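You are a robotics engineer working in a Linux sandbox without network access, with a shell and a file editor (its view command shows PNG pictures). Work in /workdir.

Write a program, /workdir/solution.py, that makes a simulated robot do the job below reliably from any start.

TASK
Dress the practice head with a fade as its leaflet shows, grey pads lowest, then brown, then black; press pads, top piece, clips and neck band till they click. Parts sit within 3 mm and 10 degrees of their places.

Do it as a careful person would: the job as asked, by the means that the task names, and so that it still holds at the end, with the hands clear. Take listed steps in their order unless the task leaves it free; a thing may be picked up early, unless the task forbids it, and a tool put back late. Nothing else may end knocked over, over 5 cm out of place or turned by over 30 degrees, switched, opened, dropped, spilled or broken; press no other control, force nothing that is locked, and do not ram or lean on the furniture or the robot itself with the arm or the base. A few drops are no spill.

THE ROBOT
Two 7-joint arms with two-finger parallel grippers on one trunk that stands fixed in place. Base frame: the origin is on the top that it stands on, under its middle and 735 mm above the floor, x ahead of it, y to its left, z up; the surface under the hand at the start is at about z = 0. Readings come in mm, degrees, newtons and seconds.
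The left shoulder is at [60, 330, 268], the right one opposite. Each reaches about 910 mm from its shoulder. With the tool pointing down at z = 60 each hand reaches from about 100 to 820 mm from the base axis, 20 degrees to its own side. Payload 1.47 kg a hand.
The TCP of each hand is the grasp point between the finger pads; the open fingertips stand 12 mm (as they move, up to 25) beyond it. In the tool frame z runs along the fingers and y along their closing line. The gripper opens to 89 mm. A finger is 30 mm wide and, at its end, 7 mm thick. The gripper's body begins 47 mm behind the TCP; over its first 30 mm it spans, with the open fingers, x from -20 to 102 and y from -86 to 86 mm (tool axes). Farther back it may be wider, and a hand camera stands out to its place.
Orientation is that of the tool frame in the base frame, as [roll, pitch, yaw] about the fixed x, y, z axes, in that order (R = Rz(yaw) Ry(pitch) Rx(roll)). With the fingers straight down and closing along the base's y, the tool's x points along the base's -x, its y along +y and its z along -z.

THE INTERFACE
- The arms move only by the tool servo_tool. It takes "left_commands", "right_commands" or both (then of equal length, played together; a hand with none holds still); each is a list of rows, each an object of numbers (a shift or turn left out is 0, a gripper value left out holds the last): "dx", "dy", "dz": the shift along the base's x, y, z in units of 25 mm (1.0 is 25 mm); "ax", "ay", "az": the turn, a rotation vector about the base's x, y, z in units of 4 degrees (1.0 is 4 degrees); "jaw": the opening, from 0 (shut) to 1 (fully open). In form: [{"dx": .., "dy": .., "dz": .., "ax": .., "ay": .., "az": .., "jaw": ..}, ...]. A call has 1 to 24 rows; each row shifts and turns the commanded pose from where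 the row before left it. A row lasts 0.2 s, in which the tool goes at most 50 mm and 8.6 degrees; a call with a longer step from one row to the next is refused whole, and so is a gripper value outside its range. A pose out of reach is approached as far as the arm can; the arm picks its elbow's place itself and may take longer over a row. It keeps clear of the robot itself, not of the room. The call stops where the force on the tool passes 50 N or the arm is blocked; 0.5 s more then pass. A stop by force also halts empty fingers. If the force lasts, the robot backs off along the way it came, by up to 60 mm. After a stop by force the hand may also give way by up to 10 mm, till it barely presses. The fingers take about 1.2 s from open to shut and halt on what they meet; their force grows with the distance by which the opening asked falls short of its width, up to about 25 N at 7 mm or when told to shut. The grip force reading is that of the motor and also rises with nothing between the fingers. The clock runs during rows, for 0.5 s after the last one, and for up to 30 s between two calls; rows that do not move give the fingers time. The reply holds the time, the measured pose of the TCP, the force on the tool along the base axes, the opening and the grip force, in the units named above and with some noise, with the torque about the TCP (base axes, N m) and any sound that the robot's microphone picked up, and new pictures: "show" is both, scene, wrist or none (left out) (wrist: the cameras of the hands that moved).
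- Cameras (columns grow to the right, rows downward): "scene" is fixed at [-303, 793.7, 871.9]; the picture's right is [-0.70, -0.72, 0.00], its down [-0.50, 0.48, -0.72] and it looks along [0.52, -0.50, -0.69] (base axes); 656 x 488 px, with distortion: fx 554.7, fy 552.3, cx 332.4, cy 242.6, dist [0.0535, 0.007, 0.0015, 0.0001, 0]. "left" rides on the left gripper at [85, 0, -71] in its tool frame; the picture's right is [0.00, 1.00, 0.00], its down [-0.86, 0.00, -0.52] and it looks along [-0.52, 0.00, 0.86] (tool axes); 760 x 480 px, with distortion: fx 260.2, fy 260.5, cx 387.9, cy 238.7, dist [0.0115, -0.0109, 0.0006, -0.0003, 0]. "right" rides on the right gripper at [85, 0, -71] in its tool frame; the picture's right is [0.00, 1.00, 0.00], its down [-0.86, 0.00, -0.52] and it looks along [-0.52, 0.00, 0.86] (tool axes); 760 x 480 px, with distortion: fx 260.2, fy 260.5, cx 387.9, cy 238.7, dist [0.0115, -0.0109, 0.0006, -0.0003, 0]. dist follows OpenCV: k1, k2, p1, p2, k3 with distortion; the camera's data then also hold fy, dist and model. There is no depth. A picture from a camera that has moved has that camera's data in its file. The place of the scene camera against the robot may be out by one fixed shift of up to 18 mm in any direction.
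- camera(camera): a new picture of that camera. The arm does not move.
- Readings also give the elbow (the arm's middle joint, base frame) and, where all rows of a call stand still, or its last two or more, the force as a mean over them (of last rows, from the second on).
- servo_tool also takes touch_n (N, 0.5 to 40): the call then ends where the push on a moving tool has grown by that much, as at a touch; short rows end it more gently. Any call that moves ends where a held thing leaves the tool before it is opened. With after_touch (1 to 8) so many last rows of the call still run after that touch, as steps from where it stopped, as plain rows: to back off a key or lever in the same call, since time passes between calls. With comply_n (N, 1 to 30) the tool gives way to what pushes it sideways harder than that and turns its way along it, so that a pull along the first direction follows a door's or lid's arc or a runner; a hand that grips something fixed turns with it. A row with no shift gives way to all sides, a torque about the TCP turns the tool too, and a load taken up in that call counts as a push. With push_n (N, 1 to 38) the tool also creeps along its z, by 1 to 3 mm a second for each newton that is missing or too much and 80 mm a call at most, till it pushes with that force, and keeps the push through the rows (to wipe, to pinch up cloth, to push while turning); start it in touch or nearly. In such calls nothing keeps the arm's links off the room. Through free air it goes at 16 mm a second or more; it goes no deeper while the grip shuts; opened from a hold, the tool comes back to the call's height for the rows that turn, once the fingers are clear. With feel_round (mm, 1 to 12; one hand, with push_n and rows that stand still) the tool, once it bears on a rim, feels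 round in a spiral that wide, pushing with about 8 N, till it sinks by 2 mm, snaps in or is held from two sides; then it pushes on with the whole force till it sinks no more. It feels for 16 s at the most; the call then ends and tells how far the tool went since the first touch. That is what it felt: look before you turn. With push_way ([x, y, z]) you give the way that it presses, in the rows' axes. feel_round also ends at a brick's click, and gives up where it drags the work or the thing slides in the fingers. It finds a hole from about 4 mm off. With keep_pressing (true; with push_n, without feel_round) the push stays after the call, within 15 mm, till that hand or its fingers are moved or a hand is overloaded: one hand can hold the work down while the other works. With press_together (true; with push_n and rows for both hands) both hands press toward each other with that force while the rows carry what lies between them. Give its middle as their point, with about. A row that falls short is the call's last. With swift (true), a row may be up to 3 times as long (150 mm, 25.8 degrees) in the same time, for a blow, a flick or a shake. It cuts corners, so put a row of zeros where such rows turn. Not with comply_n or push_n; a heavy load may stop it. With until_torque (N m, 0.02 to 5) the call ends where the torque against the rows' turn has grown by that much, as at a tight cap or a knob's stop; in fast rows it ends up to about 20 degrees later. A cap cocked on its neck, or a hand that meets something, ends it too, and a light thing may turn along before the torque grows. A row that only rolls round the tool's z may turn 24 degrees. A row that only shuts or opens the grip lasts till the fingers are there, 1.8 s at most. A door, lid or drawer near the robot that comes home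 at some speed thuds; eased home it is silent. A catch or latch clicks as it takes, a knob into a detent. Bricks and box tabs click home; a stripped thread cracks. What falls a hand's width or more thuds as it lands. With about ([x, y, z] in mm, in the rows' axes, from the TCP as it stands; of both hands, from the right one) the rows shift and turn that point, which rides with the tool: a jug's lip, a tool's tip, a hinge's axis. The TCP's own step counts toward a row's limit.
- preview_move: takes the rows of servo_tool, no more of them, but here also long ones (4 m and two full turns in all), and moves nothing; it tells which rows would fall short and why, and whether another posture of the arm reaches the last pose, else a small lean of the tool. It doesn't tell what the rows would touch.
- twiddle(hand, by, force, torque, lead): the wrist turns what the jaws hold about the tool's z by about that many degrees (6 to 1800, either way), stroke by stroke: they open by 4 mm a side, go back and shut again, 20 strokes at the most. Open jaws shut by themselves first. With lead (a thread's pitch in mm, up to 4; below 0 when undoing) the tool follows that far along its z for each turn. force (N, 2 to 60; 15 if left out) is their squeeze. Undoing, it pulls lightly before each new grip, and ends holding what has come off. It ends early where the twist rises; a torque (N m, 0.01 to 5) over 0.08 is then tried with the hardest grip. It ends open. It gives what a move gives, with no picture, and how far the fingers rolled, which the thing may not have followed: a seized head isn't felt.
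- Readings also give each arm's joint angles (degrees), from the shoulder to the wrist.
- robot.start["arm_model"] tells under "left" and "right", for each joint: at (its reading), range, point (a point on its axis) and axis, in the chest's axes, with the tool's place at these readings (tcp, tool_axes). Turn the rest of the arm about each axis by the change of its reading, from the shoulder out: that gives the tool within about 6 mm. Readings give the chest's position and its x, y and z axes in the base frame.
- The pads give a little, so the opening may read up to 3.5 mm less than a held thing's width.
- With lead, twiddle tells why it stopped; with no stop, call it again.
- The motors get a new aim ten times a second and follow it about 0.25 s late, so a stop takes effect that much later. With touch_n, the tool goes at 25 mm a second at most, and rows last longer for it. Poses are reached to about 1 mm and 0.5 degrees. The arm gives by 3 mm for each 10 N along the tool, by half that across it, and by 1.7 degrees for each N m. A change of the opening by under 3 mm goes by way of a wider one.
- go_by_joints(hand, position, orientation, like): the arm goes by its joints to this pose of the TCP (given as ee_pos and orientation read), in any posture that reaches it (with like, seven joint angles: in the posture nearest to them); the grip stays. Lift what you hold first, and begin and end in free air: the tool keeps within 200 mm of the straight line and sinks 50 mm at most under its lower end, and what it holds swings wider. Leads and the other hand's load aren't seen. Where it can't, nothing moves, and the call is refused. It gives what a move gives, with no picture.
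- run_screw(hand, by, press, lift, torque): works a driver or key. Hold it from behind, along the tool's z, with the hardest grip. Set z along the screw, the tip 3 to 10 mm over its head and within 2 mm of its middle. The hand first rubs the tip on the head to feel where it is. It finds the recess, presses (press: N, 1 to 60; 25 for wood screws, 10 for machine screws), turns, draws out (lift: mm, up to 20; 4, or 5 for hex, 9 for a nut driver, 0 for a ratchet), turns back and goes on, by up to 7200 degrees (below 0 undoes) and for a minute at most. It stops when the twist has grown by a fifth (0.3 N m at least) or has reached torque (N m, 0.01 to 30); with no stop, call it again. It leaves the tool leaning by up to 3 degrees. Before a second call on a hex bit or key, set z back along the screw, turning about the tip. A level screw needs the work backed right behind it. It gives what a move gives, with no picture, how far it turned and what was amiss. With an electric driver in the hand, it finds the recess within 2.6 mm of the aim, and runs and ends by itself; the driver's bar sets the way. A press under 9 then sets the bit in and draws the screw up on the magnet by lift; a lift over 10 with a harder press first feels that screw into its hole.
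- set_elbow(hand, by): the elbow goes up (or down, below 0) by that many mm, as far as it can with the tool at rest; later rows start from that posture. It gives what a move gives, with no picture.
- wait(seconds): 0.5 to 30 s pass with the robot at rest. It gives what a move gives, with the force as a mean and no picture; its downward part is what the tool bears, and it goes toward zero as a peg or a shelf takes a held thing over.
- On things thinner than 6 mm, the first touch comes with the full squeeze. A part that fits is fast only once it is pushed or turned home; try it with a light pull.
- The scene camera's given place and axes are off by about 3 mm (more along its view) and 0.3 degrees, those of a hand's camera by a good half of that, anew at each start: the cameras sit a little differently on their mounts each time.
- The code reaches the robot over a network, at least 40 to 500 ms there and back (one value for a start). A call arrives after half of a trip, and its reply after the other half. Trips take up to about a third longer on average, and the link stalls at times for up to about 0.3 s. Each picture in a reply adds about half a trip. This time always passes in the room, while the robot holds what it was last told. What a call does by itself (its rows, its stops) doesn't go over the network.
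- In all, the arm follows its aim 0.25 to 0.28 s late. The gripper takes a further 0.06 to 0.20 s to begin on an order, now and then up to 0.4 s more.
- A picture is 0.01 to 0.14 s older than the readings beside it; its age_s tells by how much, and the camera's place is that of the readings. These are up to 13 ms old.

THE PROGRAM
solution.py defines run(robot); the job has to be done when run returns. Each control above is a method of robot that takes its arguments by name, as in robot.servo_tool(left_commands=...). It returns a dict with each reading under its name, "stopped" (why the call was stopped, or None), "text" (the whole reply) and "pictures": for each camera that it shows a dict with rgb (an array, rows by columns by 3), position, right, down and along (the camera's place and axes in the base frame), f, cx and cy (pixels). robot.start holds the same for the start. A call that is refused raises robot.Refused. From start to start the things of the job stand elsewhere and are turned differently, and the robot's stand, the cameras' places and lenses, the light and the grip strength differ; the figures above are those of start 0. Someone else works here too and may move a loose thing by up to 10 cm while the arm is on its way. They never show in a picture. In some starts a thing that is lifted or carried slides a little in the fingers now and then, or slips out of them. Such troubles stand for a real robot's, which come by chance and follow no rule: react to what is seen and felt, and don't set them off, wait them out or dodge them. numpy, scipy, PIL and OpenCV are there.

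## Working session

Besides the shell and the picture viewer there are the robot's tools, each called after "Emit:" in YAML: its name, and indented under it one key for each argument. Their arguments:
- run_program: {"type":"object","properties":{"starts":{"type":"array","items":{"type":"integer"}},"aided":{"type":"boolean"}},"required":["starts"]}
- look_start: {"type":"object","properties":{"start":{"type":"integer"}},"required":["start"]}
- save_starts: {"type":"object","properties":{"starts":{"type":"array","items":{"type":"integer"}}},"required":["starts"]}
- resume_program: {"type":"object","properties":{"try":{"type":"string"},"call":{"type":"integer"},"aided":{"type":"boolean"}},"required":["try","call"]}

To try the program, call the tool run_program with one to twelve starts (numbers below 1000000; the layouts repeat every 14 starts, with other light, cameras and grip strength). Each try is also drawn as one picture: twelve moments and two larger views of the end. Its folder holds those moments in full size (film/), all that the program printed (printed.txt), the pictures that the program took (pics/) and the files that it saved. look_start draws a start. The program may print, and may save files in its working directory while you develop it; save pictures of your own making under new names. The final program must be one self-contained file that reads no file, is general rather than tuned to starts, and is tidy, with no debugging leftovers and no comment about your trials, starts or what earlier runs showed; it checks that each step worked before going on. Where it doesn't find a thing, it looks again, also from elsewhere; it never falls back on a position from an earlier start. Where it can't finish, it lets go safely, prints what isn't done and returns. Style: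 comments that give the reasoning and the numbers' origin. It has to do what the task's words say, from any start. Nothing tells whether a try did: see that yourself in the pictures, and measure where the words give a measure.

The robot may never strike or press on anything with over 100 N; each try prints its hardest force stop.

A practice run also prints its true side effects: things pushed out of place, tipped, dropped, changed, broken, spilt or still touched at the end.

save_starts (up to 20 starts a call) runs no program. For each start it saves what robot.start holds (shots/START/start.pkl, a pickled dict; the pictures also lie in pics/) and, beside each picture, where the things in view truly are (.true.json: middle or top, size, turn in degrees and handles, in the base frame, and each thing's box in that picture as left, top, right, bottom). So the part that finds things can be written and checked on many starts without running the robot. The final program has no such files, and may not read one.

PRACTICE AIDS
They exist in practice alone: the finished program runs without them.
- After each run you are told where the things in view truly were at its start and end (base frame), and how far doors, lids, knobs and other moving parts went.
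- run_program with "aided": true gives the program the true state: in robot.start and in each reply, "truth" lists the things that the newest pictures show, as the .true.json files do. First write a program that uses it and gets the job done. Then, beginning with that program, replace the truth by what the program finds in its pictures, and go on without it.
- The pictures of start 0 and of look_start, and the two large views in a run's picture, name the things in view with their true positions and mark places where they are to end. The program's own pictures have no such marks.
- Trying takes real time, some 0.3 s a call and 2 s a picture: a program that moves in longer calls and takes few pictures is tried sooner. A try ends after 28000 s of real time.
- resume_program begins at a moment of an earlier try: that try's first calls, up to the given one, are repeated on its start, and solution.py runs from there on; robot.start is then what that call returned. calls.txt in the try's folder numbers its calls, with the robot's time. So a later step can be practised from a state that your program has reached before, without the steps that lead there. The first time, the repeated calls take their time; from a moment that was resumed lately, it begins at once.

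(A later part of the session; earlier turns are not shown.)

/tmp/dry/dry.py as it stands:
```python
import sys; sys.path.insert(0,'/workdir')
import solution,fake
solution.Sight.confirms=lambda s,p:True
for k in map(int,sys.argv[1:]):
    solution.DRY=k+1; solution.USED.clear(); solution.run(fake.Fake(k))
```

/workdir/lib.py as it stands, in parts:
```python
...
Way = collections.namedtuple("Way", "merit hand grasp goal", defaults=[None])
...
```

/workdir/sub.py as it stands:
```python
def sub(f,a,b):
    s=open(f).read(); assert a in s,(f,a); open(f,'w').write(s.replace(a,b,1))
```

```bash
cd /workdir && cat prog/80_plan.py
```

```text
# ------------------------------------------------------------------------------ choosing grasps

LIFT = 90.0  # from a part on the table back to where the approach to it begins
STAND_OFF = 60.0  # likewise from its place on the head
SHOVE = 65.0  # a push by a pad's length frees a part from whatever it leans on


def line_of(pose, way, length):
    """Poses along a straight line from a pose."""
    return [shift(*np.multiply(way, d)) @ pose for d in np.linspace(0, length, 5)]


def gaze(target, distance, yaw, pitch):
    """The tool pose whose camera looks at a target; at a pitch of 31 it looks straight down."""
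    axes = turn("z", yaw) @ turn("y", pitch) @ DOWN
    return shift(*(target - carry(axes @ MOUNT, [0, 0, distance]))) @ axes


def space_for(balls, poses, room, part):
    """How near balls on the tool come to anything but this part, as it passes these poses."""
    centres = np.array([carry(pose, balls[:, :3]) for pose in poses])
    return (room.distance(centres, part) - balls[:, 3]).min()


def table_station(hand, part, tool, grasp):
    """Where the arm stands to take or put down a part with this tool pose, as Planner.station."""
    poses, room = line_of(tool, -tool[:3, 2], LIFT), hand.room
    if space_for(hand_balls(grasp.opening), poses, room, part) < 0:
        return None
    spare = min(space_for(tip_balls(grasp.opening), poses, room, part),
                space_for(part.kind.balls_at(inverse(tool) @ part.pose), poses[1:], room, part))
    found = hand.station(poses, grasp.opening, part) if spare > -2 else None
    tight = 2 * max(5 - spare, 0)
    return found and found._replace(merit=found.merit - tight, merits=found.merits - tight)


def head_station(hand, seat, held, gap):
    """Where the arm stands to press on a part that lies at `held` in the tool frame."""
    seat = hand.head @ seat
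    return hand.station(line_of(seat @ inverse(held), seat[:3, 2], STAND_OFF), gap + 8, "head")


Way = collections.namedtuple("Way", "merit hand grasp goal", defaults=[None])
Pick = collections.namedtuple("Pick", "merit risk hand grasp goal part pose station")


def mountings(hands, kind, seat):
    """The ways in which a part can be pressed on, the best first."""
    stations = ((hand, grasp, head_station(hand, seat, inverse(grasp.tool), grasp.width))
                for hand in hands if hand.head is not None for grasp in kind.grasps if grasp.mounts)
    return sorted((Way(station.merit - grasp.cost, hand, grasp, station)
                   for hand, grasp, station in stations if station), key=lambda way: -way.merit)


def picks(ways, parts):
    """The ways to take one of these parts, the best first. Each is worked out only when none that
    is already known can be better."""
    def bound(way, part):
        # A part that this hand has already measured is preferred, so the choice settles.
        merit = way.merit - 8 * (part.measured_by is not way.hand)
        goal = way.hand.arm.frames(way.goal.joints)[0, 7, :3, 3] if way.goal else part.place
        return merit, peril([part.place + [0, 0, LIFT], goal])

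    known, pairs = [], itertools.product(ways, parts)
    for way, part in sorted(pairs, key=lambda pair: -np.subtract(*bound(*pair))):
        merit, risk = bound(way, part)
        while known and known[-1].merit >= merit - risk:
            yield known.pop()
        for end in (0, 180) if part.kind.symmetric else (0,):
            pose = part.pose @ turn("z", end) @ way.grasp.squaring
            if station := table_station(way.hand, part, pose @ way.grasp.tool, way.grasp):
                total = merit - risk + station.merit
                known.append(Pick(total, risk, *way[1:], part, pose, station))
        known.sort(key=lambda pick: pick.merit)
    yield from known[::-1]


def direct_pick(ways, parts):
    """The best way to take one of these parts and carry it low to its place, or None."""
    best = None
    for pick in itertools.islice(picks(ways, parts), 10):
        least = best.merit if best else -np.inf
        if pick.merit < least + 3:
            break
        rest, grasp = pick.merit + pick.risk - pick.station.merit - pick.goal.merit, pick.grasp
        load = np.r_[tip_balls(grasp.width), pick.part.kind.balls_at(inverse(grasp.tool))]
        haul = pick.hand.haul(pick.station, pick.goal, grasp.width, load, pick.part, least - rest)
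        if haul:
            best = pick._replace(merit=rest + haul.merit,
                                 station=pick.station._replace(joints=haul.postures[0]))
    return best


def any_pick(hands, parts):
    """The best way to get one of these parts off its place by whatever grasp, or None."""
    found = []
    for choice in (lambda kind: kind.grasps, Kind.makeshifts):
        for part in parts:
            ways = [Way(-grasp.cost, hand, grasp) for grasp in choice(part.kind) for hand in hands]
            found += itertools.islice(picks(ways, [part]), 1)
        if any(pick.merit > -60 for pick in found):
            break
    return max(found, key=lambda pick: pick.merit, default=None)


def meeting(giver, kind, held):
    """How the other hand can take a part that lies at `held` in this one: its grasp, and the
    postures of both arms. They meet between their columns, above the head and the leaflet."""
    def fingers_apart(grasp):
        mine, theirs = tip_balls(giver.gap), tip_balls(grasp.width)
        gaps = norm(mine[:, None, :3] - carry(held @ grasp.tool, theirs[:, :3]), axis=-1)
        return (gaps - mine[:, 3:] - theirs[:, 3]).min() > 1

    # The deepest grasps come last in a kind's list.
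    ways = [grasp for grasp in kind.grasps if grasp.lean == 0 and fingers_apart(grasp)][-2:]
    across, best = -90 * np.sign(giver.arm.base[1, 3]), (-np.inf, None)
    rolls = range(15, 360, 45)
    for grasp, x, yaw, roll in itertools.product(ways, (340, 420), (-25, 0, 25), rolls):
        # Both hands point down by the same angle.
        dip = 90 - np.degrees(np.arccos(np.clip((held @ grasp.tool)[2, 2], -1, 1))) / 2
        tool = shift(x, 0, 350) @ turn("z", across + yaw) @ turn("y", 90 + dip) @ turn("z", roll)
        giving = giver.station(line_of(tool, -tool[:3, 2], STAND_OFF)[::-1], giver.gap + 20)
        if giving and giving.merit > best[0]:
            tool = tool @ held @ grasp.tool
            taking = giver.other.station(line_of(tool, -tool[:3, 2], LIFT), grasp.opening,
                                         other=giving.joints)
            if taking and giving.merit + taking.merit > best[0]:
                best = (giving.merit + taking.merit, (grasp, giving.joints, taking.joints))
    if not best[1]:
        raise OutOfReach(f"the hands can't meet to turn the {kind.title} over")
    print("  meeting", round(best[0]), best[1][0].width, best[1][1:])  #DEV
    return best[1]


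def free_space(room, kind, spots, ignore=None):
    """How much room there is to spare for a part of this kind and a hand, at each spot."""
    return np.min([room.distance(spots, ignore) - norm((kind.high - kind.low)[:2]) / 2 - 10,
                   room.distance(spots + [0, 0, 130], ignore) - 90,  # for the gripper's body
                   norm(abs(spots[:, :2]) - [60, 330], axis=1) - 180,  # off the arms' own feet
                   room.inside(spots) - 90], 0)


def free_spots(room, kind):
    """Places on the table where a part can be put down, the best first."""
    spots = Grid((140, -600), (580, 800), 20).at(15).reshape(-1, 3)
    space = free_space(room, kind, spots)
    # Spots between the arms come first, as both can reach them.
    merit = np.where(space > 0, np.minimum(space, 50) - abs(spots[:, 1]) / 15, -np.inf)
    while np.isfinite(merit.max()):
        spot = spots[merit.argmax()]
        merit[norm(spots - spot, axis=1) < 70] = -np.inf
        yield spot


Sweep = collections.namedtuple("Sweep", "merit hand joints manner first middle last")


def sweeps(hands, part, manner):
    """The ways in which shut fingers can move a part toward more room. To "topple" or "push" it
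    they come down behind it however it may be turned; to "drag" it they bear on its top."""
    room, frames = hands[0].room, turn("z", np.arange(0, 360, 20))
    space = free_space(room, part.kind, part.place + SHOVE * frames[:, :3, 1], part)
    # Chance decides among the roomy ways, so that a second push differs from the first.
    space = np.minimum(space, 10) + 25 * hands[0].random.random(len(space))
    corners, balls = part.pieces - part.place, np.r_[tip_balls(0), hand_balls(0)]
    # Fingers that lean back push best: their taper then doesn't wedge the part onto the table.
    stances = [(30, 270), (-30, 90), *itertools.product((0, 30, -30, 50, 68), (90, 270, 0, 180))]
    # A part that leans on a fixture can only be pushed along that, by its outer edge.
    sides = (0, 9, -9, 18, -18) if manner == "push" else (0,)
    for side, frame in itertools.product(sides, frames[np.argsort(-space)[:12]]):
        way = frame[:3, 1]
        if manner == "drag":
            ahead = 0.55 * (corners @ way).max()
            height, stroke = part.pieces[..., 2].max(), (ahead, ahead, ahead + SHOVE)
        else:
            behind, rear = -norm(corners, axis=-1).max() - 20, (corners @ way).min() - 7
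            height, stroke = 3, (behind, 0, rear + SHOVE)
        for (lean, yaw), hand in itertools.product(stances, hands):
            middle = Grasp(0, shift(*part.place[:2], height) @ frame @ shift(side), yaw, lean).tool
            first, _, last = low = [shift(*way * along) @ middle for along in stroke]
            poses = low[:0:-1] + line_of(first, -first[:3, 2], LIFT)
            high = shift(z=STAND_OFF * (manner == "topple")) @ low
            if space_for(balls, [*poses, *high], room, part) > 0:
                if station := hand.station(poses, 0, part):
                    yield Sweep(station.merit, hand, station.joints, manner, first, middle, last)


def sweep(hands, part):
    """The first easy way to move a part with shut fingers, else the least hard one, or None."""
    found = []
    for manner in ("topple", "push", "drag"):
        for plan in itertools.islice(sweeps(hands, part, manner), 40):
            if plan.merit > -30:
                return plan
            found.append(plan)
    return max(found, key=lambda plan: plan.merit, default=None)
```

```bash
cd /workdir && cat prog/85_handle.py prog/90_job.py
```

```text
# ------------------------------------------------------------------------------ handling a part

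def pick_up(pick, wary):
    """Take a part from the table, unless it has been moved since it was measured."""
    hand, grasp, part = pick.hand, pick.grasp, pick.part
    tool = pick.pose @ grasp.tool
    hand.grip(min(hand.gap, grasp.opening))
    hand.travel(pick.station.joints)
    try:
        hand.move((tool @ shift(z=-50), 20), gap=grasp.opening, hold=2)
        if not Sight(hand.look(), hand.room).confirms(part, wary):
            raise Trouble(f"the {part.kind.title} is no longer where it was")
        hand.move((tool @ shift(z=-6), 5), (tool, 2), touch_n=6)
        if apart(hand.aim, tool)[0] > 2 or not hand.close_on(grasp):
            hand.barred.append(tool)
            print("  short", apart(hand.aim, tool)[0], "gap", hand.gap)  #DEV
            raise Trouble(f"the fingers didn't get hold of the {part.kind.title}")
        # The closing fingers have brought the part into their middle and square to them.
        off = nudge(six_of(inverse(hand.pose) @ tool) * [1, 0, 1, 0, 1, 0])
        hand.hold = Hold(part.kind, grasp, off @ inverse(grasp.tool), hand.look())
        hand.room.parts.remove(part)
    except Trouble:
        part.measured_by = None
        hand.grip(grasp.opening)
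        raise
    finally:
        hand.back_off((tool @ shift(z=-LIFT), 15))
    hand.check_hold()


def put_down(hand, part, station):
    """Set the held part on the table, so that it lies as `part` does."""
    hold = hand.hold
    hand.bring(station)
    hold.update(hand.look())
    tool = part.pose @ inverse(hold.pose)
    try:
        hand.move((tool @ shift(z=-LIFT), 20), (tool @ shift(z=-60), 20))
        hand.check_hold()
        hand.move((tool @ shift(z=-6), 5), (tool @ shift(z=2), 1.5), touch_n=3)
        hand.check_hold()
        hand.room.parts.append(part)  # whatever it touched, the place is taken now
        # If it touches early at a second place too, it is the part itself that hangs low.
        if apart(hand.pose, tool)[0] > 8 and not hold.touched_early:
            hold.touched_early, part.trust = True, 0.0
            raise Trouble(f"the {hold.kind.title} touched something above the table")
        hand.let_go(hold.grasp.opening)
    finally:
        hand.back_off((tool @ shift(z=-LIFT), 15))


def shove(part, plan):
    """Move a part that lies oddly, or where no grasp fits, into the open. To topple it, the
    fingers feel for its top and go 10 mm lower: so it falls, or leaves behind what it lies on."""
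    def come_down(pose, height):
        """Gives the height over the pose at which the fingers then are just clear."""
        hand.back_off((shift(z=STAND_OFF - (hand.aim - pose)[2, 3]) @ hand.aim, 15),
                      (shift(z=STAND_OFF) @ pose, 15))
        free = hand.move((shift(z=height) @ pose, 2.5), touch_n=3)
        return height if free else (hand.pose - pose)[2, 3] + 3

    hand, part.measured_by = plan.hand, None
    hand.grip(0)
    hand.travel(plan.joints)
    away = hand.aim
    if plan.manner == "drag":
        hand.move((plan.first @ shift(z=-40), 15))
        hand.move((plan.first @ shift(z=12), 2.5), touch_n=3)
        last = plan.last @ inverse(plan.first) @ hand.aim
        hand.move((last, 4), push_n=4, push_way=[0, 0, -1])
        hand.aim = hand.pose
        retreat = hand.pose @ shift(z=-30)
    else:
        height = 0
        if plan.manner == "topple":
            top = come_down(plan.middle, 0) - 3
            height = come_down(plan.first, max(top - 10, 0))
            print("  top", top, "height", height)  #DEV
        retreat = shift(z=height) @ plan.first
        hand.move((retreat, 3), touch_n=6)
        for rise in (0, 4, 8):  # a part that tips over needs room to rise
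            if hand.move((shift(z=height + rise) @ plan.last, 5), touch_n=6):
                break
            hand.move((shift(z=4) @ hand.aim, 2))
    print("  shoved", plan.manner, (hand.pose - plan.first)[:3, 3], (plan.last - plan.first)[:3, 3], hand.stopped)  #DEV
    share = SHOVE / apart(plan.first, plan.last)[0]
    part.pose = shift(*share * (hand.pose - plan.first)[:2, 3]) @ part.pose
    hand.back_off((retreat, 10), (away, 15))


def turn_over(giver):
    """Pass a part that was picked up overturned to the other hand, which takes it by its top."""
    taker, hold, kind = giver.other, giver.hold, giver.hold.kind.upright
    grasp, giving, taking = meeting(giver, kind, hold.pose @ hold.kind.turned)
    giver.travel(giving)
    taker.grip(grasp.opening)
    taker.travel(taking, alone=False)
    giver.check_hold()
    hold.update(giver.look())
    tool = giver.pose @ hold.pose @ hold.kind.turned @ grasp.tool
    taker.move((tool @ shift(z=-45), 15))
    taker.move((tool @ shift(z=-6), 5), (tool, 2), touch_n=4)
    if apart(taker.aim, tool)[0] > 3 or not taker.close_on(grasp):
        taker.grip(grasp.opening)
        taker.back_off((tool @ shift(z=-LIFT), 15))
        raise Trouble(f"the other hand didn't get hold of the {kind.title}")
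    giver.let_go(giver.gap + 20)
    giver.back_off((giver.aim @ shift(z=-STAND_OFF), 10))
    taker.hold = Hold(kind, grasp, inverse(grasp.tool), taker.look())


def push_to(hand, goal, normal, limit):
    """Move slowly toward a pose till something snaps or resists with `limit` newtons, and ease
    off. Gives how far short of the pose the hand is."""
    idle, fast = hand.force, hand.room.fast

    def short():
        return (hand.pose - goal)[:3, 3] @ normal

    hand.move((goal, 1.2), touch_n=4)
    for _ in range(12):  # the arm gives 3 mm for 10 N, so each step adds about 4 N
        print(f"    push {short():.1f} {((hand.force - idle) @ normal):.1f}N fast {hand.room.fast}", six_of(inverse(goal) @ hand.pose)[:2], (hand.force - idle) @ goal[:3, :2])  #DEV
        if hand.room.fast > fast or (hand.force - idle) @ normal > limit or short() < 0.8:
            break
        hand.move((shift(*-1.2 * normal) @ hand.aim, 2), hold=2)
    if (hand.force - idle) @ normal > 5:
        hand.move((shift(*-normal) @ hand.pose, 2))
    return short()


# How far from the skull's middle the fingertips must stay below and above a pad: at the skin, or
# at the top of the row below. A finger that opens while it bears on that row would tear it off.
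# Beside the band, the neck stands 1 mm higher than a skull would.
SHOULDERS = {"grey": (SKULL_RADIUS, SKULL_RADIUS), "brown": (100.0, SKULL_RADIUS),
             "black": (103.7, SKULL_RADIUS), "band": (SKULL_RADIUS + 1, SKULL_RADIUS + 1)}


def lowest_height(hold):
    """How high above its place a held part is when the fingers may go no farther."""
    width = hold.grasp.width
    tips = box(np.linspace(-15, 15, 7), (-width / 2, width / 2), [tip_length(width)])
    tips = carry(shift(z=SKULL_RADIUS) @ inverse(hold.pose), tips)
    limits = np.where(tips[:, 1] < 0, *SHOULDERS.get(hold.kind.name, (0, 0)))
    height = (limits - norm(tips, axis=1)).max()
    return height if height > 0.5 else max(height - 3.5, -6)  # beyond home, as the arm gives


def set_on(hand, seat):
    """Put the held part on its stud, push it as far as the fingers may go and let go. If it
    doesn't find its stud, it stays in the hand."""
    hold, normal, fast = hand.hold, seat[:3, 2], hand.room.fast
    clip = hold.kind.name in TUFTS

    def over(height):
        return seat @ shift(z=height) @ inverse(hold.pose)

    def entered():
        height = (inverse(seat) @ hand.pose @ hold.pose)[2, 3]
        # A pad stays on its stud unlatched, but a clip would slide off its sloping tuft.
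        return hand.room.fast > fast or not clip and height < max(lowest_height(hold), 3.5) + 1

    # A stud touches its socket's rim 6 mm before it is home; a clip's teeth are 13 mm long.
    near = 22 if clip else 12
    try:
        hand.move((over(STAND_OFF), 15), (over(40), 15))
        hand.check_hold()
        if not hand.move((over(near + 4), 5), (over(near), 2), hold=1, touch_n=10):
            hand.check_hold()
            raise Trouble(f"the {hold.kind.title} met something on its way to its place")
        hold.update(hand.look())
        if lowest_height(hold) > 4.5:
            raise Trouble(f"the {hold.kind.title} has slid too deep into the fingers")
        hand.move((over(near), 2), hold=2)
        # The socket's chamfer leads the stud in with some 5 N; more means it stands on the rim.
        push_to(hand, over(lowest_height(hold)), normal, 16 if clip else 10)
        if not entered():
            hand.check_hold()
            hand.feel_round(-normal)
            st(hand, seat, "feel")  #DEV
        if not entered():
            raise Trouble(f"the {hold.kind.title} didn't find its place")
        st(hand, seat, "release")  #DEV
        hand.let_go(hold.grasp.width + 9)
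    except Trouble:
        hand.back_off((shift(*15 * normal) @ hand.pose, 5), (over(STAND_OFF), 15))
        raise


def press_home(hand, kind, seat, grasp):
    """Press on a part with the fingertips, the hand turned as for this grasp. Gives how far above
    its place the part then is: far below zero if it isn't there."""
    gap = 33 if kind.name == "top" else 4  # the top piece is pressed by its two tufts
    tool = seat @ Grasp(gap, shift(z=kind.high[2]), grasp.yaw, grasp.lean).tool
    normal = seat[:3, 2]
    hand.back_off((shift(*10 * normal) @ hand.aim, 5), (shift(*14 * normal) @ tool, 6))
    hand.grip(gap)
    height = push_to(hand, shift(*-6 * normal) @ tool, normal, 18) - 6
    hand.back_off((shift(*14 * normal) @ tool, 5))
    print("   home", round(height, 1))  #DEV
    return height


def take_back(hand, kind, grasp, seat, opening):
    """Grasp a part that lies loose on the head, if it is still there."""
    tool = seat @ shift(z=1) @ grasp.tool
    hand.grip(opening)
    hand.move((shift(*20 * seat[:3, 2]) @ tool, 5), (tool, 2), touch_n=3)
    if hand.close_on(grasp):
        hand.hold = Hold(kind, grasp, inverse(grasp.tool), hand.look())
    else:
        hand.room.lose(kind, seat[:3, 3])
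        hand.grip(opening)


# ------------------------------------------------------------------------------------- the job

class Step:
    """A kind of part and its place in the head's frame."""

    def __init__(self, name, seat):
        self.kind, self.seat = KINDS[name], seat


# The leaflet's steps in their order. A row is filled from one side to the other, so that no pad
# has to go in between two others.
STEPS = [*(Step(colour, on_skull(ROWS[colour], column)) for colour in ROWS for column in COLUMNS),
         Step("top", STUD_FRAMES[-1]),
         *(Step(colour, STUD_FRAMES[-1] @ tuft) for colour, tuft in TUFTS.items()),
         Step("band", NECK)]


class Job:
    """Does one action at a time, each chosen from what is then known of the room."""

    def __init__(self, robot):
        self.robot, self.room = robot, Room()
        self.hands = left, right = [Hand(robot, name, self.room) for name in HANDS]
        left.other, right.other = right, left
        self.done = []
        self.ways = {}  # for each step, how its part can be pressed on
        self.setbacks = 0  # since the last part went on
        self.searches = 0  # how often since then the whole table was searched in vain
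        self.snags = []  # where since then a part couldn't be made out or taken

    @property
    def to_do(self):
        return [step for step in STEPS if step not in self.done]

    def dare(self, daring):
        for hand in self.hands:
            hand.dare(daring)

    def look_at(self, hands, target, distance, yaw=180):
        """Look at a place with the first of these hands that can, from as straight above as its
        surroundings allow and with the hand turned as near to `yaw` as it can be."""
        corners = target + box((-22, 22), (-22, 22), [5])
        swings = (0, 45, -45, 90, -90, 135, -135, 180)
        # After each setback the look comes from another side and at another slant.
        pitches = (8 if self.setbacks % 2 else 22, 0, -15)
        for hand, pitch, swing in itertools.product(hands, pitches, swings):
            pose = gaze(target, distance, yaw + swing + 70 * self.setbacks, pitch)
            lines = np.linspace(corners, (pose @ MOUNT)[:3, 3], 30)[3:]
            columns = norm(lines[5:, :, None, :2] - KEEP_OUT[:, :2], axis=-1) - 60
            in_sight = self.room.fixed_distance(lines).min() > 8 and columns.min() > 0
            station = in_sight and hand.station([pose], OPEN)
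            if station and station.merit > -25:
                hand.travel(station.joints)
                hand.grip(OPEN)  # open fingers hide least
                return hand.look()
        return None

    def nearest(self, place):
        return sorted(self.hands, key=lambda hand: norm(hand.arm.base[:3, 3] - place))

    def survey(self):
        """Find the head, the leaflet and the loose parts, and learn how the cameras sit."""
        views = [hand.view_of(self.robot.start) for hand in self.hands]
        lookouts = list(box([350], (-400, 400, -150, 150), [LEAFLET_FACE[2] + 15]))
        while (head := spot_head(views)) is None:
            if not lookouts:
                raise GiveUp("the head isn't to be seen")
            place = lookouts.pop()
            views += filter(None, [self.look_at(self.nearest(place), place, 200)])
        self.room.head, self.room.leaflet = head, spot_leaflet(views, head)
        for hand in self.nearest(head[:3, 3]):
            views += self.calibrate(hand)
        self.room.leaflet = spot_leaflet(views, self.room.head)
        for view in views:
            self.take_in(view)
        print("head", six_of(self.room.head), "leaflet", six_of(self.room.leaflet), "parts", len(self.room.parts))  #DEV

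    def calibrate(self, hand):
        """Let a hand measure the studs from all round; one that can't will only pass parts on to
        the other. Gives the views."""
        target, views = carry(self.room.head, [0, 0, 205]), []
        way = hand.arm.base[:3, 3] - target
        for yaws in ((-100, -20, 30, 110), (140, 60, 0, -60)):
            for yaw, pitch in zip(yaws + np.degrees(np.arctan2(way[1], way[0])), (0, 31, -5, 0)):
                station = hand.station([gaze(target, 260, yaw, pitch)], hand.gap)
                if station:
                    hand.travel(station.joints)
                    views.append(hand.look())
            if len(views) >= 3:
                head, skew, share = measure_head(views, self.room.head)
                print(hand.name, len(views), six_of(head), six_of(skew), round(share, 2))  #DEV
                if share > 0.5:
                    self.room.head, hand.head, hand.skew = head, head, skew
                    break
        return views

    def take_in(self, view):
        """Bring the list of loose parts up to date with a picture. Gives those newly entered."""
        sight, entered = Sight(view, self.room), []
        parts = [part for part in self.room.parts
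                 if part.kind.upright in self.room.wanted and sight.shows(part)]
        for new in sight.parts():
            # Of two parts at one place one is mistaken, unless one has fallen on the other.
            rivals = [old for old in parts
                      if min(old.distance(new.place), new.distance(old.place)) < 5
                      and not self.room.missed & ({old.kind.upright} ^ {new.kind.upright})]
            if all(new.trust > old.trust and not old.measured_by for old in rivals):
                parts = [old for old in parts if old not in rivals] + [new]
                entered.append(new)
        self.room.parts = parts
        return [part for part in entered if part in parts]

    def candidates(self, kind):
        """The loose parts of a kind: no more of them than are still to be put on."""
        parts = [part for part in self.room.parts if part.kind.upright is kind]
        parts.sort(key=lambda part: -part.trust)
        return parts[:sum(step.kind is kind for step in self.to_do)]

    def measure(self, sought, pick):
        """Find a part's exact pose from nearby, with the hand that is to take it, if any."""
        title, place = sought.kind.title, sought.place
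        if pick:
            view = self.look_at([pick.hand], place, 200, heading(pick.pose @ pick.grasp.tool) + 180)
            if not view:
                pick.hand.travel(pick.station.joints)
                view = pick.hand.look()
        else:
            view = self.look_at(self.nearest(place), place, 200)
        self.room.parts.remove(sought)
        for part in self.take_in(view) if view else ():
            if part.kind.name == sought.kind.name and norm(part.place - place) < 60:
                print("  seen", kname(part.kind), part.place, "%.0f ov %.2f fit %.2f lead %.2f" % (heading(part.pose), part.overlap, part.fit, part.lead), "moved %.0f %.0f" % apart(part.pose, sought.pose), dev_error(view, part), view.tag)  #DEV
                # If the two hands see it at different places, it doesn't lie flat on the table.
                agreed = not sought.measured_by or norm(part.place - place) < 6
                # Grey hair shows its outline best: about 0.8 of it fits, with a lead of 0.2.
                fit, lead = (0.58, 0.07) if part.kind.colour == "grey" else (0, 0.05)
                if pick and agreed and part.overlap > 0.6 and part.fit >= fit and part.lead > lead:
                    part.measured_by = pick.hand
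                    return
        if not pick:
            raise OutOfReach(f"no hand can get at the {title}")
        raise Trouble(f"the {title} didn't show clearly where it was expected")

    def scan(self, place):
        """Look at the stretch of table round a place."""
        view = self.look_at(self.nearest(place), place, 330)
        if view:
            self.take_in(view)

    def trace(self, kind):
        """Look where a part was lost; if it has stayed on the head, take it off."""
        head, place = self.room.head, self.room.fallen[kind.name]
        over_head = head_distance(carry(inverse(head), place + [0, 0, 120])) < 40
        if over_head and kind.name in (*ROWS, "band") and self.setbacks < 6:
            seat = next(step.seat for step in STEPS if step.kind is kind)
            target = carry(head, [1.3 * seat[0, 3], 0, 250])
            view = self.look_at(self.nearest(target), target, 170)
            worn = [piece for step in self.done
                    for piece in carry(head @ step.seat, step.kind.pieces)]
            spot = view and spot_stray(view, head, kind, worn)
            print("  stray", spot is not None and six_of(head @ spot), view and view.tag)  #DEV
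            if ways := spot is not None and mountings(self.hands, kind, spot):
                _, hand, grasp, station = ways[0]
                hand.grip(grasp.opening)
                hand.travel(station.joints)
                away, seat = hand.aim, hand.head @ spot
                deep = Grasp(grasp.width, shift(z=1), grasp.yaw, grasp.lean)
                take_back(hand, kind, deep, seat, grasp.opening + 8)
                hand.back_off((shift(*15 * seat[:3, 2]) @ hand.aim, 5), (away, 15))
                hand.check_hold()
                if not hand.hold:
                    raise Trouble(f"the {kind.title} couldn't be taken off the head")
                return
        self.scan(place)

    def search(self, kind):
        """Look over the table, stretch by stretch, till a part of this kind shows."""
        places = carry(self.room.head, box((-230, -10, 210), range(-440, 560, 190), [10]))
        first = self.room.fallen.get(kind.name, self.room.head[:3, 3])
        for place in self.snags[-1:] + sorted(places, key=lambda place: norm(place - first)):
            self.scan(place)
            if self.candidates(kind):
                return
        self.searches += 1
        self.room.missed.add(kind)
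        raise (Trouble if self.searches < 6 else GiveUp)(f"no {kind.title} is to be seen")

    def set_aside(self, hand, ways=()):
        """Put the held part on the table, if possible so that one of `ways` can take it up."""
        hold, options = hand.hold, []
        for spot in itertools.islice(free_spots(self.room, hold.kind), 16):
            for yaw in range(0, 360, 45):
                part = Part(hold.kind, hold.kind.lying_at(spot, yaw), trust=1.0)
                if station := table_station(hand, part, part.pose @ inverse(hold.pose), hold.grasp):
                    again = next(picks(ways, [part]), None)
                    merit = again.merit - ways[0].merit if again else -100 * bool(ways)
                    merit -= peril([hand.pose[:3, 3], spot + [0, 0, LIFT]])
                    options.append((station.merit + merit, part, station))
            options.sort(key=lambda option: -option[0])
            if len(options) > 3 and options[3][0] > -30:
                break
        if not options:
            raise OutOfReach(f"there is no room to put down the {hold.kind.title}")
        low = ((part, station) for _, part, station in options[:12]
               if hand.haul(hand.here, station, hand.gap, hand.load(), least=station.merit - 25))
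        print("  aside", options[0][0].round())  #DEV
        put_down(hand, *next(low, options[0][1:]))

    def carry_to(self, hand, step):
        """Bring the held part in front of its place."""
        for _ in range(3):
            planned = hand.hold.pose
            station = head_station(hand, step.seat, planned, hand.gap)
            if not station:
                break
            hand.bring(station)
            hand.hold.update(hand.look())
            if max(apart(planned, hand.hold.pose)) < 4:  # else the station may no longer do
                return
        raise Trouble(f"the {step.kind.title} has slid too far in the fingers")

    def mount(self, hand, step):
        """Press the held part on; it counts as done only if it snaps."""
        self.carry_to(hand, step)
        grasp, seat, away, snaps = hand.hold.grasp, hand.head @ step.seat, hand.aim, self.room.snaps
        set_on(hand, seat)
        if self.room.fast <= len(self.done):
            press_home(hand, step.kind, seat, grasp)
        if self.room.snaps == snaps:
            take_back(hand, step.kind, grasp, seat, grasp.opening)
        else:
            self.done.append(step)
            self.setbacks, self.searches, self.snags, self.room.missed = 0, 0, [], set()
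            self.dare(False)
        hand.back_off((shift(*15 * seat[:3, 2]) @ hand.aim, 5), (away, 15))
        if step not in self.done:
            raise Trouble(f"the {step.kind.title} didn't snap")

    def secure(self):
        """A part has popped loose: press all again, from the newest outward, till it snaps back
        or is found missing."""
        newest = self.done[-1].seat
        for step in sorted(self.done, key=lambda step: apart(step.seat, newest)[0]):
            _, hand, grasp, station = self.ways[step][0]
            hand.grip(grasp.width)
            hand.travel(station.joints)
            away, seat = hand.aim, hand.head @ step.seat
            if press_home(hand, step.kind, seat, grasp) < -4 and self.room.fast < len(self.done):
                self.done.remove(step)
                self.room.lose(step.kind, seat[:3, 3])
            hand.back_off((away, 15))
            if self.room.fast >= len(self.done):
                return
        print("A part popped, and none snapped when all were pressed again: one may be loose.")
        self.room.fast = len(self.done)

    def take(self, part, pick):
        """Measure a part, or pick it up if that is done. After three failures at one place it is
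        pushed elsewhere instead."""
        snags = sum(norm(place - part.place) < 50 for place in self.snags)
        patience = 1 if part.kind in self.room.missed else 3
        try:
            if plan := snags >= patience and sweep(self.hands, part):
                print("  SHOVE", kname(part.kind), part.place)  #DEV
                self.snags = []
                shove(part, plan)
            elif not pick or part.measured_by is not pick.hand:
                self.measure(part, pick)
            else:
                pick_up(pick, wary=not snags)
        except Trouble:
            self.snags.append(part.place)
            raise

    def advance(self, step):
        """Take the next action toward getting a step done."""
        kind = step.kind
        if self.setbacks > 1:  # something may have knocked its part over
            self.room.fallen.setdefault(kind.name, self.room.head[:3, 3])
        if self.setbacks or step not in self.ways:
            self.ways[step] = mountings(self.hands, kind, step.seat)
        if not self.ways[step]:
            raise OutOfReach(f"no hand reaches the place of the {kind.title}")
        for hand in self.hands:
            if hand.hold:
                self.set_aside(hand, self.ways[step] if hand.hold.kind is kind else ())
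        if self.room.unchecked:
            self.trace(self.room.unchecked.pop())
            return
        if not self.candidates(kind):
            self.search(kind)
        parts = self.candidates(kind)
        # A part that no hand can both take and press on is first moved to a better place.
        direct = direct_pick(self.ways[step], [part for part in parts if part.kind is kind])
        pick = direct or any_pick(self.hands, parts)
        if not pick and self.setbacks > 1:  # a neighbour may be in the way
            pick = any_pick(self.hands, [part for part in self.room.parts if part not in parts
                                         and part.distance(parts[-1].place) < 60])
        if pick: print(kname(pick.part.kind), pick.hand.name, "direct" if direct else "RELAY", "w", pick.grasp.width, "lean", pick.grasp.lean, "cost", round(pick.grasp.cost), "merit %.0f" % pick.merit, pick.part.place, "t", pick.hand.time, "call", self.robot.n)  #DEV
        self.take(pick.part if pick else parts[-1], pick)
        if pick and pick.hand.hold:
            if direct:
                self.mount(pick.hand, step)
            elif pick.part.kind in OVERTURNED:
                turn_over(pick.hand)

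    def dress(self):
        """A part takes two actions, and two more each time it has to be moved or turned over."""
        for _ in range(12 * len(STEPS)):
            if self.robot.n > 760: print("Stopping: dev time"); return  #DEV
            self.room.fast = min(max(self.room.fast, 0), len(self.done))
            self.room.wanted = {step.kind for step in self.to_do}
            try:
                if self.room.fast < len(self.done) and not any(hand.hold for hand in self.hands):
                    self.secure()
                elif self.to_do:
                    self.advance(self.to_do[0])
                else:
                    return
            except Trouble as trouble:
                print(f"Setback: {trouble}.")
                self.setbacks += 1
                if isinstance(trouble, OutOfReach) or self.setbacks == 5:
                    self.dare(True)
                if self.setbacks > 12: raise GiveUp("dev")  #DEV
                if self.setbacks > 20:
                    break
        raise GiveUp("too many setbacks")

    def finish(self):
        """Put down whatever is still held and take the hands away."""
        for hand in 3 * sorted(self.hands, key=lambda hand: not hand.hold):
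            try:
                if hand.hold:
                    self.set_aside(hand)
                hand.park()
            except Trouble as trouble:
                print(f"Setback: {trouble}.")
                self.dare(True)


def run(robot):
    robot = Recorder(robot)  #DEV
    job = Job(robot)
    robot.job = job  #DEV
    try:
        job.survey()
        job.dress()
    except (Trouble, GiveUp) as trouble:
        print(f"Stopping: {trouble}.")
    job.finish()
    if job.to_do:
        print("Not put on:", ", ".join(step.kind.title for step in job.to_do) + ".")
    else:
        print("The head is dressed.")
```

```bash
cd /workdir && python3 - <<'E'
from sub import sub
sub('prog/80_plan.py','''            ways = [Way(-grasp.cost, hand, grasp) for grasp in choice(part.kind) for hand in hands]
''','''            # Of two grasps that are otherwise alike, the deeper one holds better.
            ways = [Way(-grasp.cost - 0.2 * grasp.spot[2, 3], hand, grasp)
                    for grasp in choice(part.kind) for hand in hands]
''')
E
sh build.sh; awk 'length>100' lib.py; python3 -m pyflakes lib.py 2>&1 | head; wc lib.py; cat prog/10_geometry.py prog/20_shapes.py prog/30_camera.py prog/35_fit.py prog/40_head.py | grep -v '#DEV'
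```

```text
python3.13: No module named pyflakes
  2335  14598 116573 lib.py
"""Dress the practice head: nine hair pads, the top piece, two claw clips and the neck band.

The hand cameras find the head by its studs and the parts by their outlines. Each part is then
picked up, looked at in the fingers, carried along a path checked against the head, the leaflet
and the robot itself, and pressed on till the microphone hears it snap.

Lengths are in mm, angles in degrees, forces in N; a pose is a 4 x 4 matrix in the base frame.
"""
import collections
import functools
import itertools
import re

import cv2
import numpy as np
from scipy.ndimage import gaussian_filter1d
from scipy.spatial.distance import cdist
from scipy.spatial.transform import Rotation

norm = np.linalg.norm
HANDS = ("left", "right")


# ------------------------------------------------------------------------------------ geometry

def shift(x=0.0, y=0.0, z=0.0):
    pose = np.eye(4)
    pose[:3, 3] = x, y, z
    return pose


def turn(axis, degrees):
    """The turn about "x", "y" or "z"; an array of angles gives an array of poses."""
    angle = np.radians(degrees)
    i, j = {"x": (1, 2), "y": (2, 0), "z": (0, 1)}[axis]
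    pose = np.zeros(np.shape(angle) + (4, 4)) + np.eye(4)
    pose[..., i, i] = pose[..., j, j] = np.cos(angle)
    pose[..., j, i] = np.sin(angle)
    pose[..., i, j] = -np.sin(angle)
    return pose


def nudge(six):
    """The pose of a shift and a rotation vector."""
    pose = shift(*six[:3])
    pose[:3, :3] = cv2.Rodrigues(np.radians(np.asarray(six[3:6], float)))[0]
    return pose


def six_of(pose):
    return np.r_[pose[:3, 3], Rotation.from_matrix(pose[:3, :3]).as_rotvec(degrees=True)]


def inverse(pose):
    return np.linalg.inv(pose)


def carry(pose, points):
    return np.asarray(points, float) @ pose[:3, :3].T + pose[:3, 3]


def apart(a, b):
    """The distance and the angle between two poses."""
    six = six_of(inverse(a) @ b)
    return norm(six[:3]), norm(six[3:])


def heading(pose):
    return np.degrees(np.arctan2(pose[1, 0], pose[0, 0]))


def box(xs, ys, zs):
    return np.array(list(itertools.product(xs, ys, zs)), float)


def box_distance(points, low, high):
    """Signed distance from an axis-parallel box."""
    out = np.maximum(np.subtract(low, points), np.subtract(points, high))
    return norm(np.maximum(out, 0), axis=-1) + np.minimum(out.max(-1), 0)


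def rod_distance(points, a, b):
    """Distance from the line segment a-b."""
    a, way = np.asarray(a, float), np.subtract(b, a)
    along = np.clip((points - a) @ way / (way @ way), 0, 1)
    return norm(points - a - along[..., None] * way, axis=-1)


DOWN = turn("y", 180)  # the tool's axes with the fingers straight down


# -------------------------------------------------------------------------------------- shapes
# The kit's dimensions, measured by triangulation. A shape is an array of convex pieces of eight
# corners each.

# The head's frame lies on the table under the middle of the skull, x toward the crown. The skull
# is a ball, bowed forward on a neck that is bolted to the table.
SKULL_RADIUS = 89.0
SKULL = shift(z=134.0) @ turn("y", 68.0)  # z runs from the neck to the crown
ROWS = {"grey": -26.5, "brown": 0.0, "black": 27.0}  # the studs' latitudes
COLUMNS = (37.6, 0.0, -37.6)  # and longitudes
CROWN = 63.7  # the latitude of the top piece's stud


def on_skull(latitude, longitude, radius=SKULL_RADIUS):
    """A frame on the skull: z outward, y toward the crown."""
    return (SKULL @ turn("z", -90 - longitude) @ turn("x", 90 - latitude) @ shift(z=radius))


STUD_FRAMES = [on_skull(*at) for at in [*itertools.product(ROWS.values(), COLUMNS), (CROWN, 0)]]
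STUD = box((-5.6, 5.6), (-5.6, 5.6), (-0.8, 6.4))

# The leaflet stands like a tent. Its frame lies in the middle of its front edge, x to the back.
LEAFLET_FACE = (140.0, 210.0, 265.0)  # the face's upper left corner
LEAFLET_DEPTH = 193.0
# The workplace in the head's frame: the table's edges, and where another job's things begin.
TABLE_X, TABLE_LEFT, NEXT_JOB = (-445.0, 345.0), 608.0, -590.0

OPEN = 89.0  # the fingers' widest gap


def tip_length(gap):
    """How far the fingertips stand beyond the TCP: they swing on 55 mm links, from 12 mm when
    open to 25 mm at a gap of 18."""
    return np.sqrt(55.0 ** 2 - (gap / 2 - 9) ** 2) - 30.0


def gripper_pieces(gap):
    """What the hand camera sees of its own gripper, in the tool frame."""
    tip, inner = tip_length(gap), gap / 2
    pieces = [box((-30, 33), (-54, 54), (-66, -46))]
    for side in (-1, 1):
        pieces += [box((-16, 16), side * np.array([inner, inner + 7.5]), (tip - 40, tip)),
                   box((-9, 9), side * np.array([inner + 5, inner + 13]), (tip - 44, tip - 9)),
                   box((-15, 15), side * np.array([inner, inner + 20]), (tip - 62, tip - 37)),
                   box((-12, 12), side * np.array([inner + 8, inner + 48]), (tip - 76, tip - 48))]
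    return np.array(pieces)


# ------------------------------------------------------------------------------------ pictures

# A hand camera in its tool frame, from the robot's data; columns: right, down, along, place.
MOUNT = np.array([[0, -0.856, -0.517, 85], [1, 0, 0, 0], [0, -0.517, 0.856, -71], [0, 0, 0, 1.0]])


class View:
    """A picture with its camera; `skew` is how the camera truly sits against its given place."""

    def __init__(self, picture, skew=np.eye(4), gap=None, arms=None):
        self.rgb = np.asarray(picture["rgb"], np.float32)
        self.focal = np.array([picture["f"], picture.get("fy", picture["f"])])
        self.middle = np.array([picture["cx"], picture["cy"]])
        self.dist = np.array(picture.get("dist", np.zeros(5)), float)
        self.given = shift(*picture["position"])
        axes = np.column_stack([picture["right"], picture["down"], picture["along"]])
        self.given[:3, :3] = Rotation.from_matrix(axes).as_matrix()
        self.pose = self.given @ skew
        self.tool = self.given @ inverse(MOUNT)
        self.gap, self.arms = gap, arms  # the fingers' opening, and balls round the arms

    @property
    def place(self):
        return self.pose[:3, 3]

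    def tones(self):
        """Log lightness, warmth (red over blue) and rose (both over green): a change of the light
        only adds a constant to each."""
        mix = np.float32([[1 / 3, 1, 0.5], [1 / 3, 0, -1], [1 / 3, -1, 0.5]])
        return np.log(self.rgb + 12) @ mix

    def slope(self):
        """How fast the tones change at each pixel."""
        tones = blur(self.tones, 0.5) * np.float32([1, 0.7, 1])
        return norm(np.gradient(tones, axis=(0, 1)), axis=(0, 3))

    def detail(self):
        """The lightness without its shading and without most of the camera's grain."""
        return blur(self.tones[..., 0], 0.6) - blur(self.tones[..., 0], 1.6)

    def project(self, points, pose=None):
        local = carry(inverse(self.pose if pose is None else pose), points)
        # Points behind the camera or far off its axis are kept outside the picture: the
        # distortion polynomial would fold them back into it.
        xy = local[..., :2] / np.maximum(local[..., 2:], 1e-3)
        xy = xy / np.maximum(1, norm(xy, axis=-1, keepdims=True) / 2.0)
        x, y = xy[..., 0], xy[..., 1]
        k1, k2, p1, p2, k3 = self.dist
        rr = x * x + y * y
        radial = 1 + rr * (k1 + rr * (k2 + rr * k3))
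        bent = np.stack([x * radial + 2 * p1 * x * y + p2 * (rr + 2 * x * x),
                         y * radial + 2 * p2 * x * y + p1 * (rr + 2 * y * y)], -1)
        return bent * self.focal + self.middle

    def rays(self, pixels):
        """The unit directions in which these pixels look."""
        flat = (np.asarray(pixels, float).reshape(-1, 1, 2) - self.middle) / self.focal
        flat = cv2.undistortPoints(flat, np.eye(3), self.dist)[:, 0]
        ways = np.c_[flat, np.ones(len(flat))] @ self.pose[:3, :3].T
        return ways / norm(ways, axis=1, keepdims=True)

    def at_height(self, pixel, height):
        way = self.rays(pixel)[0]
        return self.place + way * (height - self.place[2]) / way[2]

    def shadow(self, pieces, grow=0):
        """The mask of the pixels that these convex pieces cover."""
        mask = np.zeros(self.rgb.shape[:2], np.uint8)
        for piece in pieces:
            if carry(inverse(self.pose), piece)[:, 2].max() > 0:
                hull = cv2.convexHull(np.round(self.project(piece)).astype(np.int32))
                cv2.fillConvexPoly(mask, hull, 1)
        return cv2.dilate(mask, disc(grow)) if grow else mask

    def own_hand(self, grow=3):
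        """The pixels that the camera's own gripper covers."""
        pieces = [] if self.gap is None else carry(self.tool, gripper_pieces(self.gap))
        return self.shadow(pieces, grow)


def disc(radius):
    return cv2.getStructuringElement(cv2.MORPH_ELLIPSE, (2 * radius + 1,) * 2)


def blur(image, sigma):
    return cv2.GaussianBlur(image, (0, 0), sigma)


def sample(image, pixels, outside=0):
    pixels = np.asarray(pixels, np.float32)
    return cv2.remap(image, pixels[..., 0], pixels[..., 1], cv2.INTER_LINEAR,
                     borderValue=(outside,) * 3)


class Grid:
    """A map of a level rectangle: rows run along the base's x, columns along its y."""

    def __init__(self, low, high, step):
        self.low, self.step = np.array(low, float), step
        self.xy = np.stack(np.meshgrid(np.arange(low[0], high[0], step),
                                       np.arange(low[1], high[1], step), indexing="ij"), -1)
        self.shape = self.xy.shape[:2]

    def at(self, height):
        return np.dstack([self.xy, np.full(self.shape, float(height))])


# ---------------------------------------------------------------------------- fitting outlines

def outline(view, pieces, pose, spacing=2.0):
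    """Points along the silhouette of a shape that stands at a pose, in the shape's own frame,
    with the outward normals there in the picture."""
    flat = view.project(carry(pose, pieces))
    origin, far = flat.min((0, 1)) - 3, flat.max((0, 1)) + 3
    zoom = min(4.0, 1500 / (far - origin).max())
    mask = np.zeros(np.ceil((far - origin) * zoom).astype(int)[::-1], np.uint8)
    edges = []
    for index, corners in enumerate(flat):
        hull = cv2.convexHull(corners.astype(np.float32), returnPoints=False).ravel()
        cv2.fillConvexPoly(mask, np.round((corners[hull] - origin) * zoom).astype(np.int32), 1)
        edges.append(np.c_[np.full(len(hull), index), hull, np.roll(hull, -1)])
    piece, a, b = np.concatenate(edges).T
    way = flat[piece, b] - flat[piece, a]
    ends = np.cumsum(norm(way, axis=1))
    marks = np.arange(spacing / 2, ends[-1], spacing)
    edge = np.searchsorted(ends, marks)
    piece, a, b, way = piece[edge], a[edge], b[edge], way[edge]
    length = norm(way, axis=1, keepdims=True)
    share = 1 - (ends[edge] - marks)[:, None] / length
    normals = way[:, ::-1] * [1, -1] / length
    # A piece's edge belongs to the silhouette where no other piece lies just outside it.
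    beyond = np.round((flat[piece, a] + share * way - origin) * zoom + 1.8 * normals).astype(int)
    free = mask[beyond[:, 1], beyond[:, 0]] == 0
    points = pieces[piece, a] * (1 - share) + pieces[piece, b] * share
    return points[free], normals[free]


def profiles(image, pixels, normals, reach):
    """The picture along each normal, from inside to outside, in quarter pixels."""
    steps = np.arange(-reach, reach + 0.01, 0.25)
    return steps, sample(image, pixels[:, None] + normals[:, None] * steps[:, None], np.nan)


def steepest_fall(image, pixels, normals, reach, least):
    """Where along each normal the picture falls most; NaN if by under `least` per pixel."""
    steps, values = profiles(image, pixels, normals, reach)
    fall = -4 * gaussian_filter1d(values, 2, axis=1, order=1, mode="nearest")
    at = np.nan_to_num(fall).argmax(1)
    return np.where((fall.max(1) > least) & (abs(steps[at]) < reach - 0.6), steps[at], np.nan)


def outermost_edge(slope, pixels, normals, reach):
    """Where along each normal the outermost sharp edge lies. Hair is full of edges and the table
    has none; a shadow's border is told apart by being as steep 2 px farther out."""
    steps, values = profiles(slope, pixels, normals, reach + 1.5)
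    values = gaussian_filter1d(values, 1.5, axis=1, mode="nearest")
    here = values[:, 1:-8]
    jump = here - values[:, 9:]
    peak = ((here >= values[:, :-9]) & (here > values[:, 2:-7])
            & (jump > np.maximum(0.03, 0.3 * jump.max(1, keepdims=True))))
    return np.where(peak.any(1), np.where(peak, steps[1:-8], -np.inf).max(1), np.nan)


class Edges:
    """Points of a shape, each with the edge in a picture that it should fall on."""

    def __init__(self, view, pose, points, normals, find):
        pixels = view.project(carry(pose, points))
        offsets = find(pixels, normals) if len(points) else np.zeros(0)
        found = np.isfinite(offsets)
        self.view, self.sought = view, len(points)
        self.points, self.normals = points[found], normals[found]
        self.pixels = (pixels + normals * offsets[:, None])[found]

    def misses(self, pose, camera=None):
        """How many pixels the points lie outside their edges, with the shape at this pose."""
        pixels = self.view.project(carry(pose, self.points), camera)
        return ((pixels - self.pixels) * self.normals).sum(1)


def adjust(misses, values, spread, softness):
    """Robust Gauss-Newton steps. `spread` is how far each value is expected to be from zero;
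    misses of more than `softness` pixels count less and less."""
    spread = np.maximum(spread, 1e-4)
    for _ in range(3):
        now = misses(values)
        slopes = np.array([misses(values + step) - now for step in 0.01 * np.eye(len(values))])
        slopes /= 0.01
        weighed = slopes / (softness ** 2 + now ** 2)
        values = values - np.linalg.solve(weighed @ slopes.T + np.diag(spread ** -2.0),
                                          weighed @ now + values / spread ** 2)
    return values


# ---------------------------------------------------------------------------- finding the head

def spot_head(views):
    """The head's pose to a few mm, or None: the place and heading at which the most studs fall
    on white spots in tan skin."""
    grid = Grid((0, -900), (900, 900), 2.0)
    tops = np.array([carry(frame, [0, 0, 5.0]) for frame in STUD_FRAMES[:9]])
    layers = np.zeros((len(tops),) + grid.shape, np.float32)
    for view in views:
        for layer, top in zip(layers, tops):
            flat = sample(blur(view.rgb, 0.7), view.project(grid.at(top[2])))
            red, blue = flat[..., 0] + 8, flat[..., 2] + 8
            # Opening with a disc wider than a stud (11 mm) leaves the skin round it.
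            whiter = cv2.morphologyEx(blue / red, cv2.MORPH_TOPHAT, disc(5))
            lighter = cv2.morphologyEx(np.log(blue), cv2.MORPH_TOPHAT, disc(5))
            skin = blue / red - whiter < 0.8
            spot = np.clip(whiter / 0.25, 0, 1) * np.clip(lighter / 0.4, 0, 1) * skin
            np.maximum(layer, blur(spot.astype(np.float32), 1.5), out=layer)
    best = (0.5, None)  # a wrong pose can put up to a third of them on spots
    for yaw in range(-180, 180, 3):
        steps = np.round(carry(turn("z", yaw), tops)[:, :2] / grid.step).astype(int)
        votes = sum(np.roll(layer, -step, (0, 1)) for layer, step in zip(layers, steps))
        cell = np.unravel_index(votes.argmax(), grid.shape)
        if votes[cell] / len(tops) > best[0]:
            best = (votes[cell] / len(tops), shift(*grid.xy[cell]) @ turn("z", yaw))
    return best[1]


def measure_head(views, head):
    """Fit the studs' edges in one hand's views from several sides. That gives the head's pose
    and the camera's skew together, and the share of the edges that fit within a pixel."""
    # The head stands level on the table; the camera's spread is that given for the robot.
    spread = np.array([5, 5, 0.4, 0.02, 0.02, 5, 1.7, 1.7, 2.5, 0.2, 0.2, 0.2])
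    values = np.zeros(12)
    for reach in (5, 4, 3, 3):
        pose, edges = head @ nudge(values), []
        for view in views:
            view.pose = view.given @ nudge(values[6:])
            eye = carry(inverse(pose), view.place)
            studs = [carry(frame, STUD) for frame in STUD_FRAMES
                     if frame[:3, 2] @ (eye - frame[:3, 3]) > 0.5 * norm(eye - frame[:3, 3])]
            pale = view.rgb[..., 2] - view.rgb[..., 0]  # white on tan, whatever the shading
            if studs:
                edges.append(Edges(view, pose, *outline(view, np.array(studs), pose),
                                   lambda at, normals: steepest_fall(pale, at, normals, reach, 5)))

        def misses(trial):
            return np.concatenate([e.misses(head @ nudge(trial), e.view.given @ nudge(trial[6:]))
                                   for e in edges])

        values = adjust(misses, values, spread, reach / 5)
    share = (abs(misses(values)) < 1).sum() / sum(e.sought for e in edges)
    return head @ nudge(values), nudge(values[6:]), share


def spot_leaflet(views, head):
    """The pose at which the leaflet's white margin stands out most from what lies round it."""
    grid = Grid(head[:2, 3] - [600, 850], head[:2, 3] + [600, 850], 4.0)
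    depth, half, height = LEAFLET_FACE
    # Pairs of points just inside and outside the rim, as (share of the way up the face, y).
    pairs = [((up, side * (half - 6)), (up, side * (half + 8)))
             for up in (0.2, 0.4, 0.6, 0.8) for side in (-1, 1)]
    pairs += [((inner, y), (outer, y)) for inner, outer in ((0.02, -0.03), (0.98, 1.03))
              for y in np.linspace(10 - half, half - 10, 5)]
    maps = {}
    for view in views:
        white = np.where(view.own_hand(), np.nan, np.log(view.rgb.min(2) + 10))
        for up in {point[0] for pair in pairs for point in pair}:
            pixels = view.project(grid.at(up * height))
            maps.setdefault(up, []).append(sample(white, pixels, np.nan))

    def seen_at(point, yaw):
        step = carry(turn("z", yaw), [point[0] * depth, point[1], 0])[:2] / grid.step
        return np.roll(maps[point[0]], -np.round(step).astype(int), (1, 2))

    ours = carry(inverse(head), grid.at(0))[..., 1] > NEXT_JOB  # that job has a leaflet too
    best = (-np.inf, None)
    for yaw in heading(head) + np.arange(-60, 61, 2):
        votes = ours * sum(np.nansum(np.clip(seen_at(a, yaw) - seen_at(b, yaw), -0.3, 0.6), 0)
                           for a, b in pairs)
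        cell = np.unravel_index(votes.argmax(), grid.shape)
        if votes[cell] > best[0]:
            best = (votes[cell], shift(*grid.xy[cell]) @ turn("z", yaw))
    return best[1]


def spot_stray(view, head, kind, worn):
    """Where a pad or the band lies that has fallen onto the head, as a frame on the skin, or None.
    `worn` are the pieces of the parts that belong there. The other parts slide off."""
    warmth = blur(view.tones[..., 1], 1.5) - np.median(view.tones[..., 1])
    if kind.name == "band":
        frames = np.array([NECK @ shift(y=y) for y in range(-50, 30)])
        blue = sample(warmth, view.project((head @ frames)[None, :, :3, 3]))[0] < -0.2
        return frames[blue].mean(0) if blue.sum() > 12 else None
    # Skin is smooth, and some 0.3 warmer than the table except where it is overexposed.
    dull = view.rgb[..., 0] < 0.85 * view.rgb[..., 0].max()
    odd = (blur(abs(view.detail), 1.2) > 0.02) | (warmth < 0.1) & dull
    votes = 2 * cv2.morphologyEx(odd.astype(np.float32), cv2.MORPH_OPEN, disc(13)) - 1  # no studs
    votes[(view.shadow(worn, 3) | view.own_hand()) > 0] = -0.3
    frames = on_skull(*np.mgrid[-30:56:2, -40:41:2].reshape(2, -1))
    eye = carry(inverse(head), view.place) - frames[:, :3, 3]
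    frames = frames[(frames[:, :3, 2] * eye).sum(1) > 0.7 * norm(eye, axis=1)]
    frames = (frames[:, None] @ turn("z", np.arange(-90, 90, 10))).reshape(-1, 4, 4)
    tops = np.c_[kind.pieces[:, 1::2].mean(1), np.ones(len(kind.pieces))]
    pixels = view.project(tops @ (head @ frames)[:, :3].transpose(0, 2, 1))
    votes = sample(blur(votes, 4), pixels, -1).mean(1)
    return frames[votes.argmax()] if votes.max() > 0.45 else None
```

```bash
cd /workdir && cp -r prog prog_033 && cp lib.py solution.py && python3 -c "import solution" && grep -n "DEV\|dev_\|kname\|\.tag\|robot\.n\b" solution.py; timeout 400 python3 dry.py 0 0 8 2>&1 | tail -5
```

```text
8 cpu 72 calls 361 pics 85 relays 3 legs 41 len 6088 peril 133 maxz 340 The head is dressed.
```

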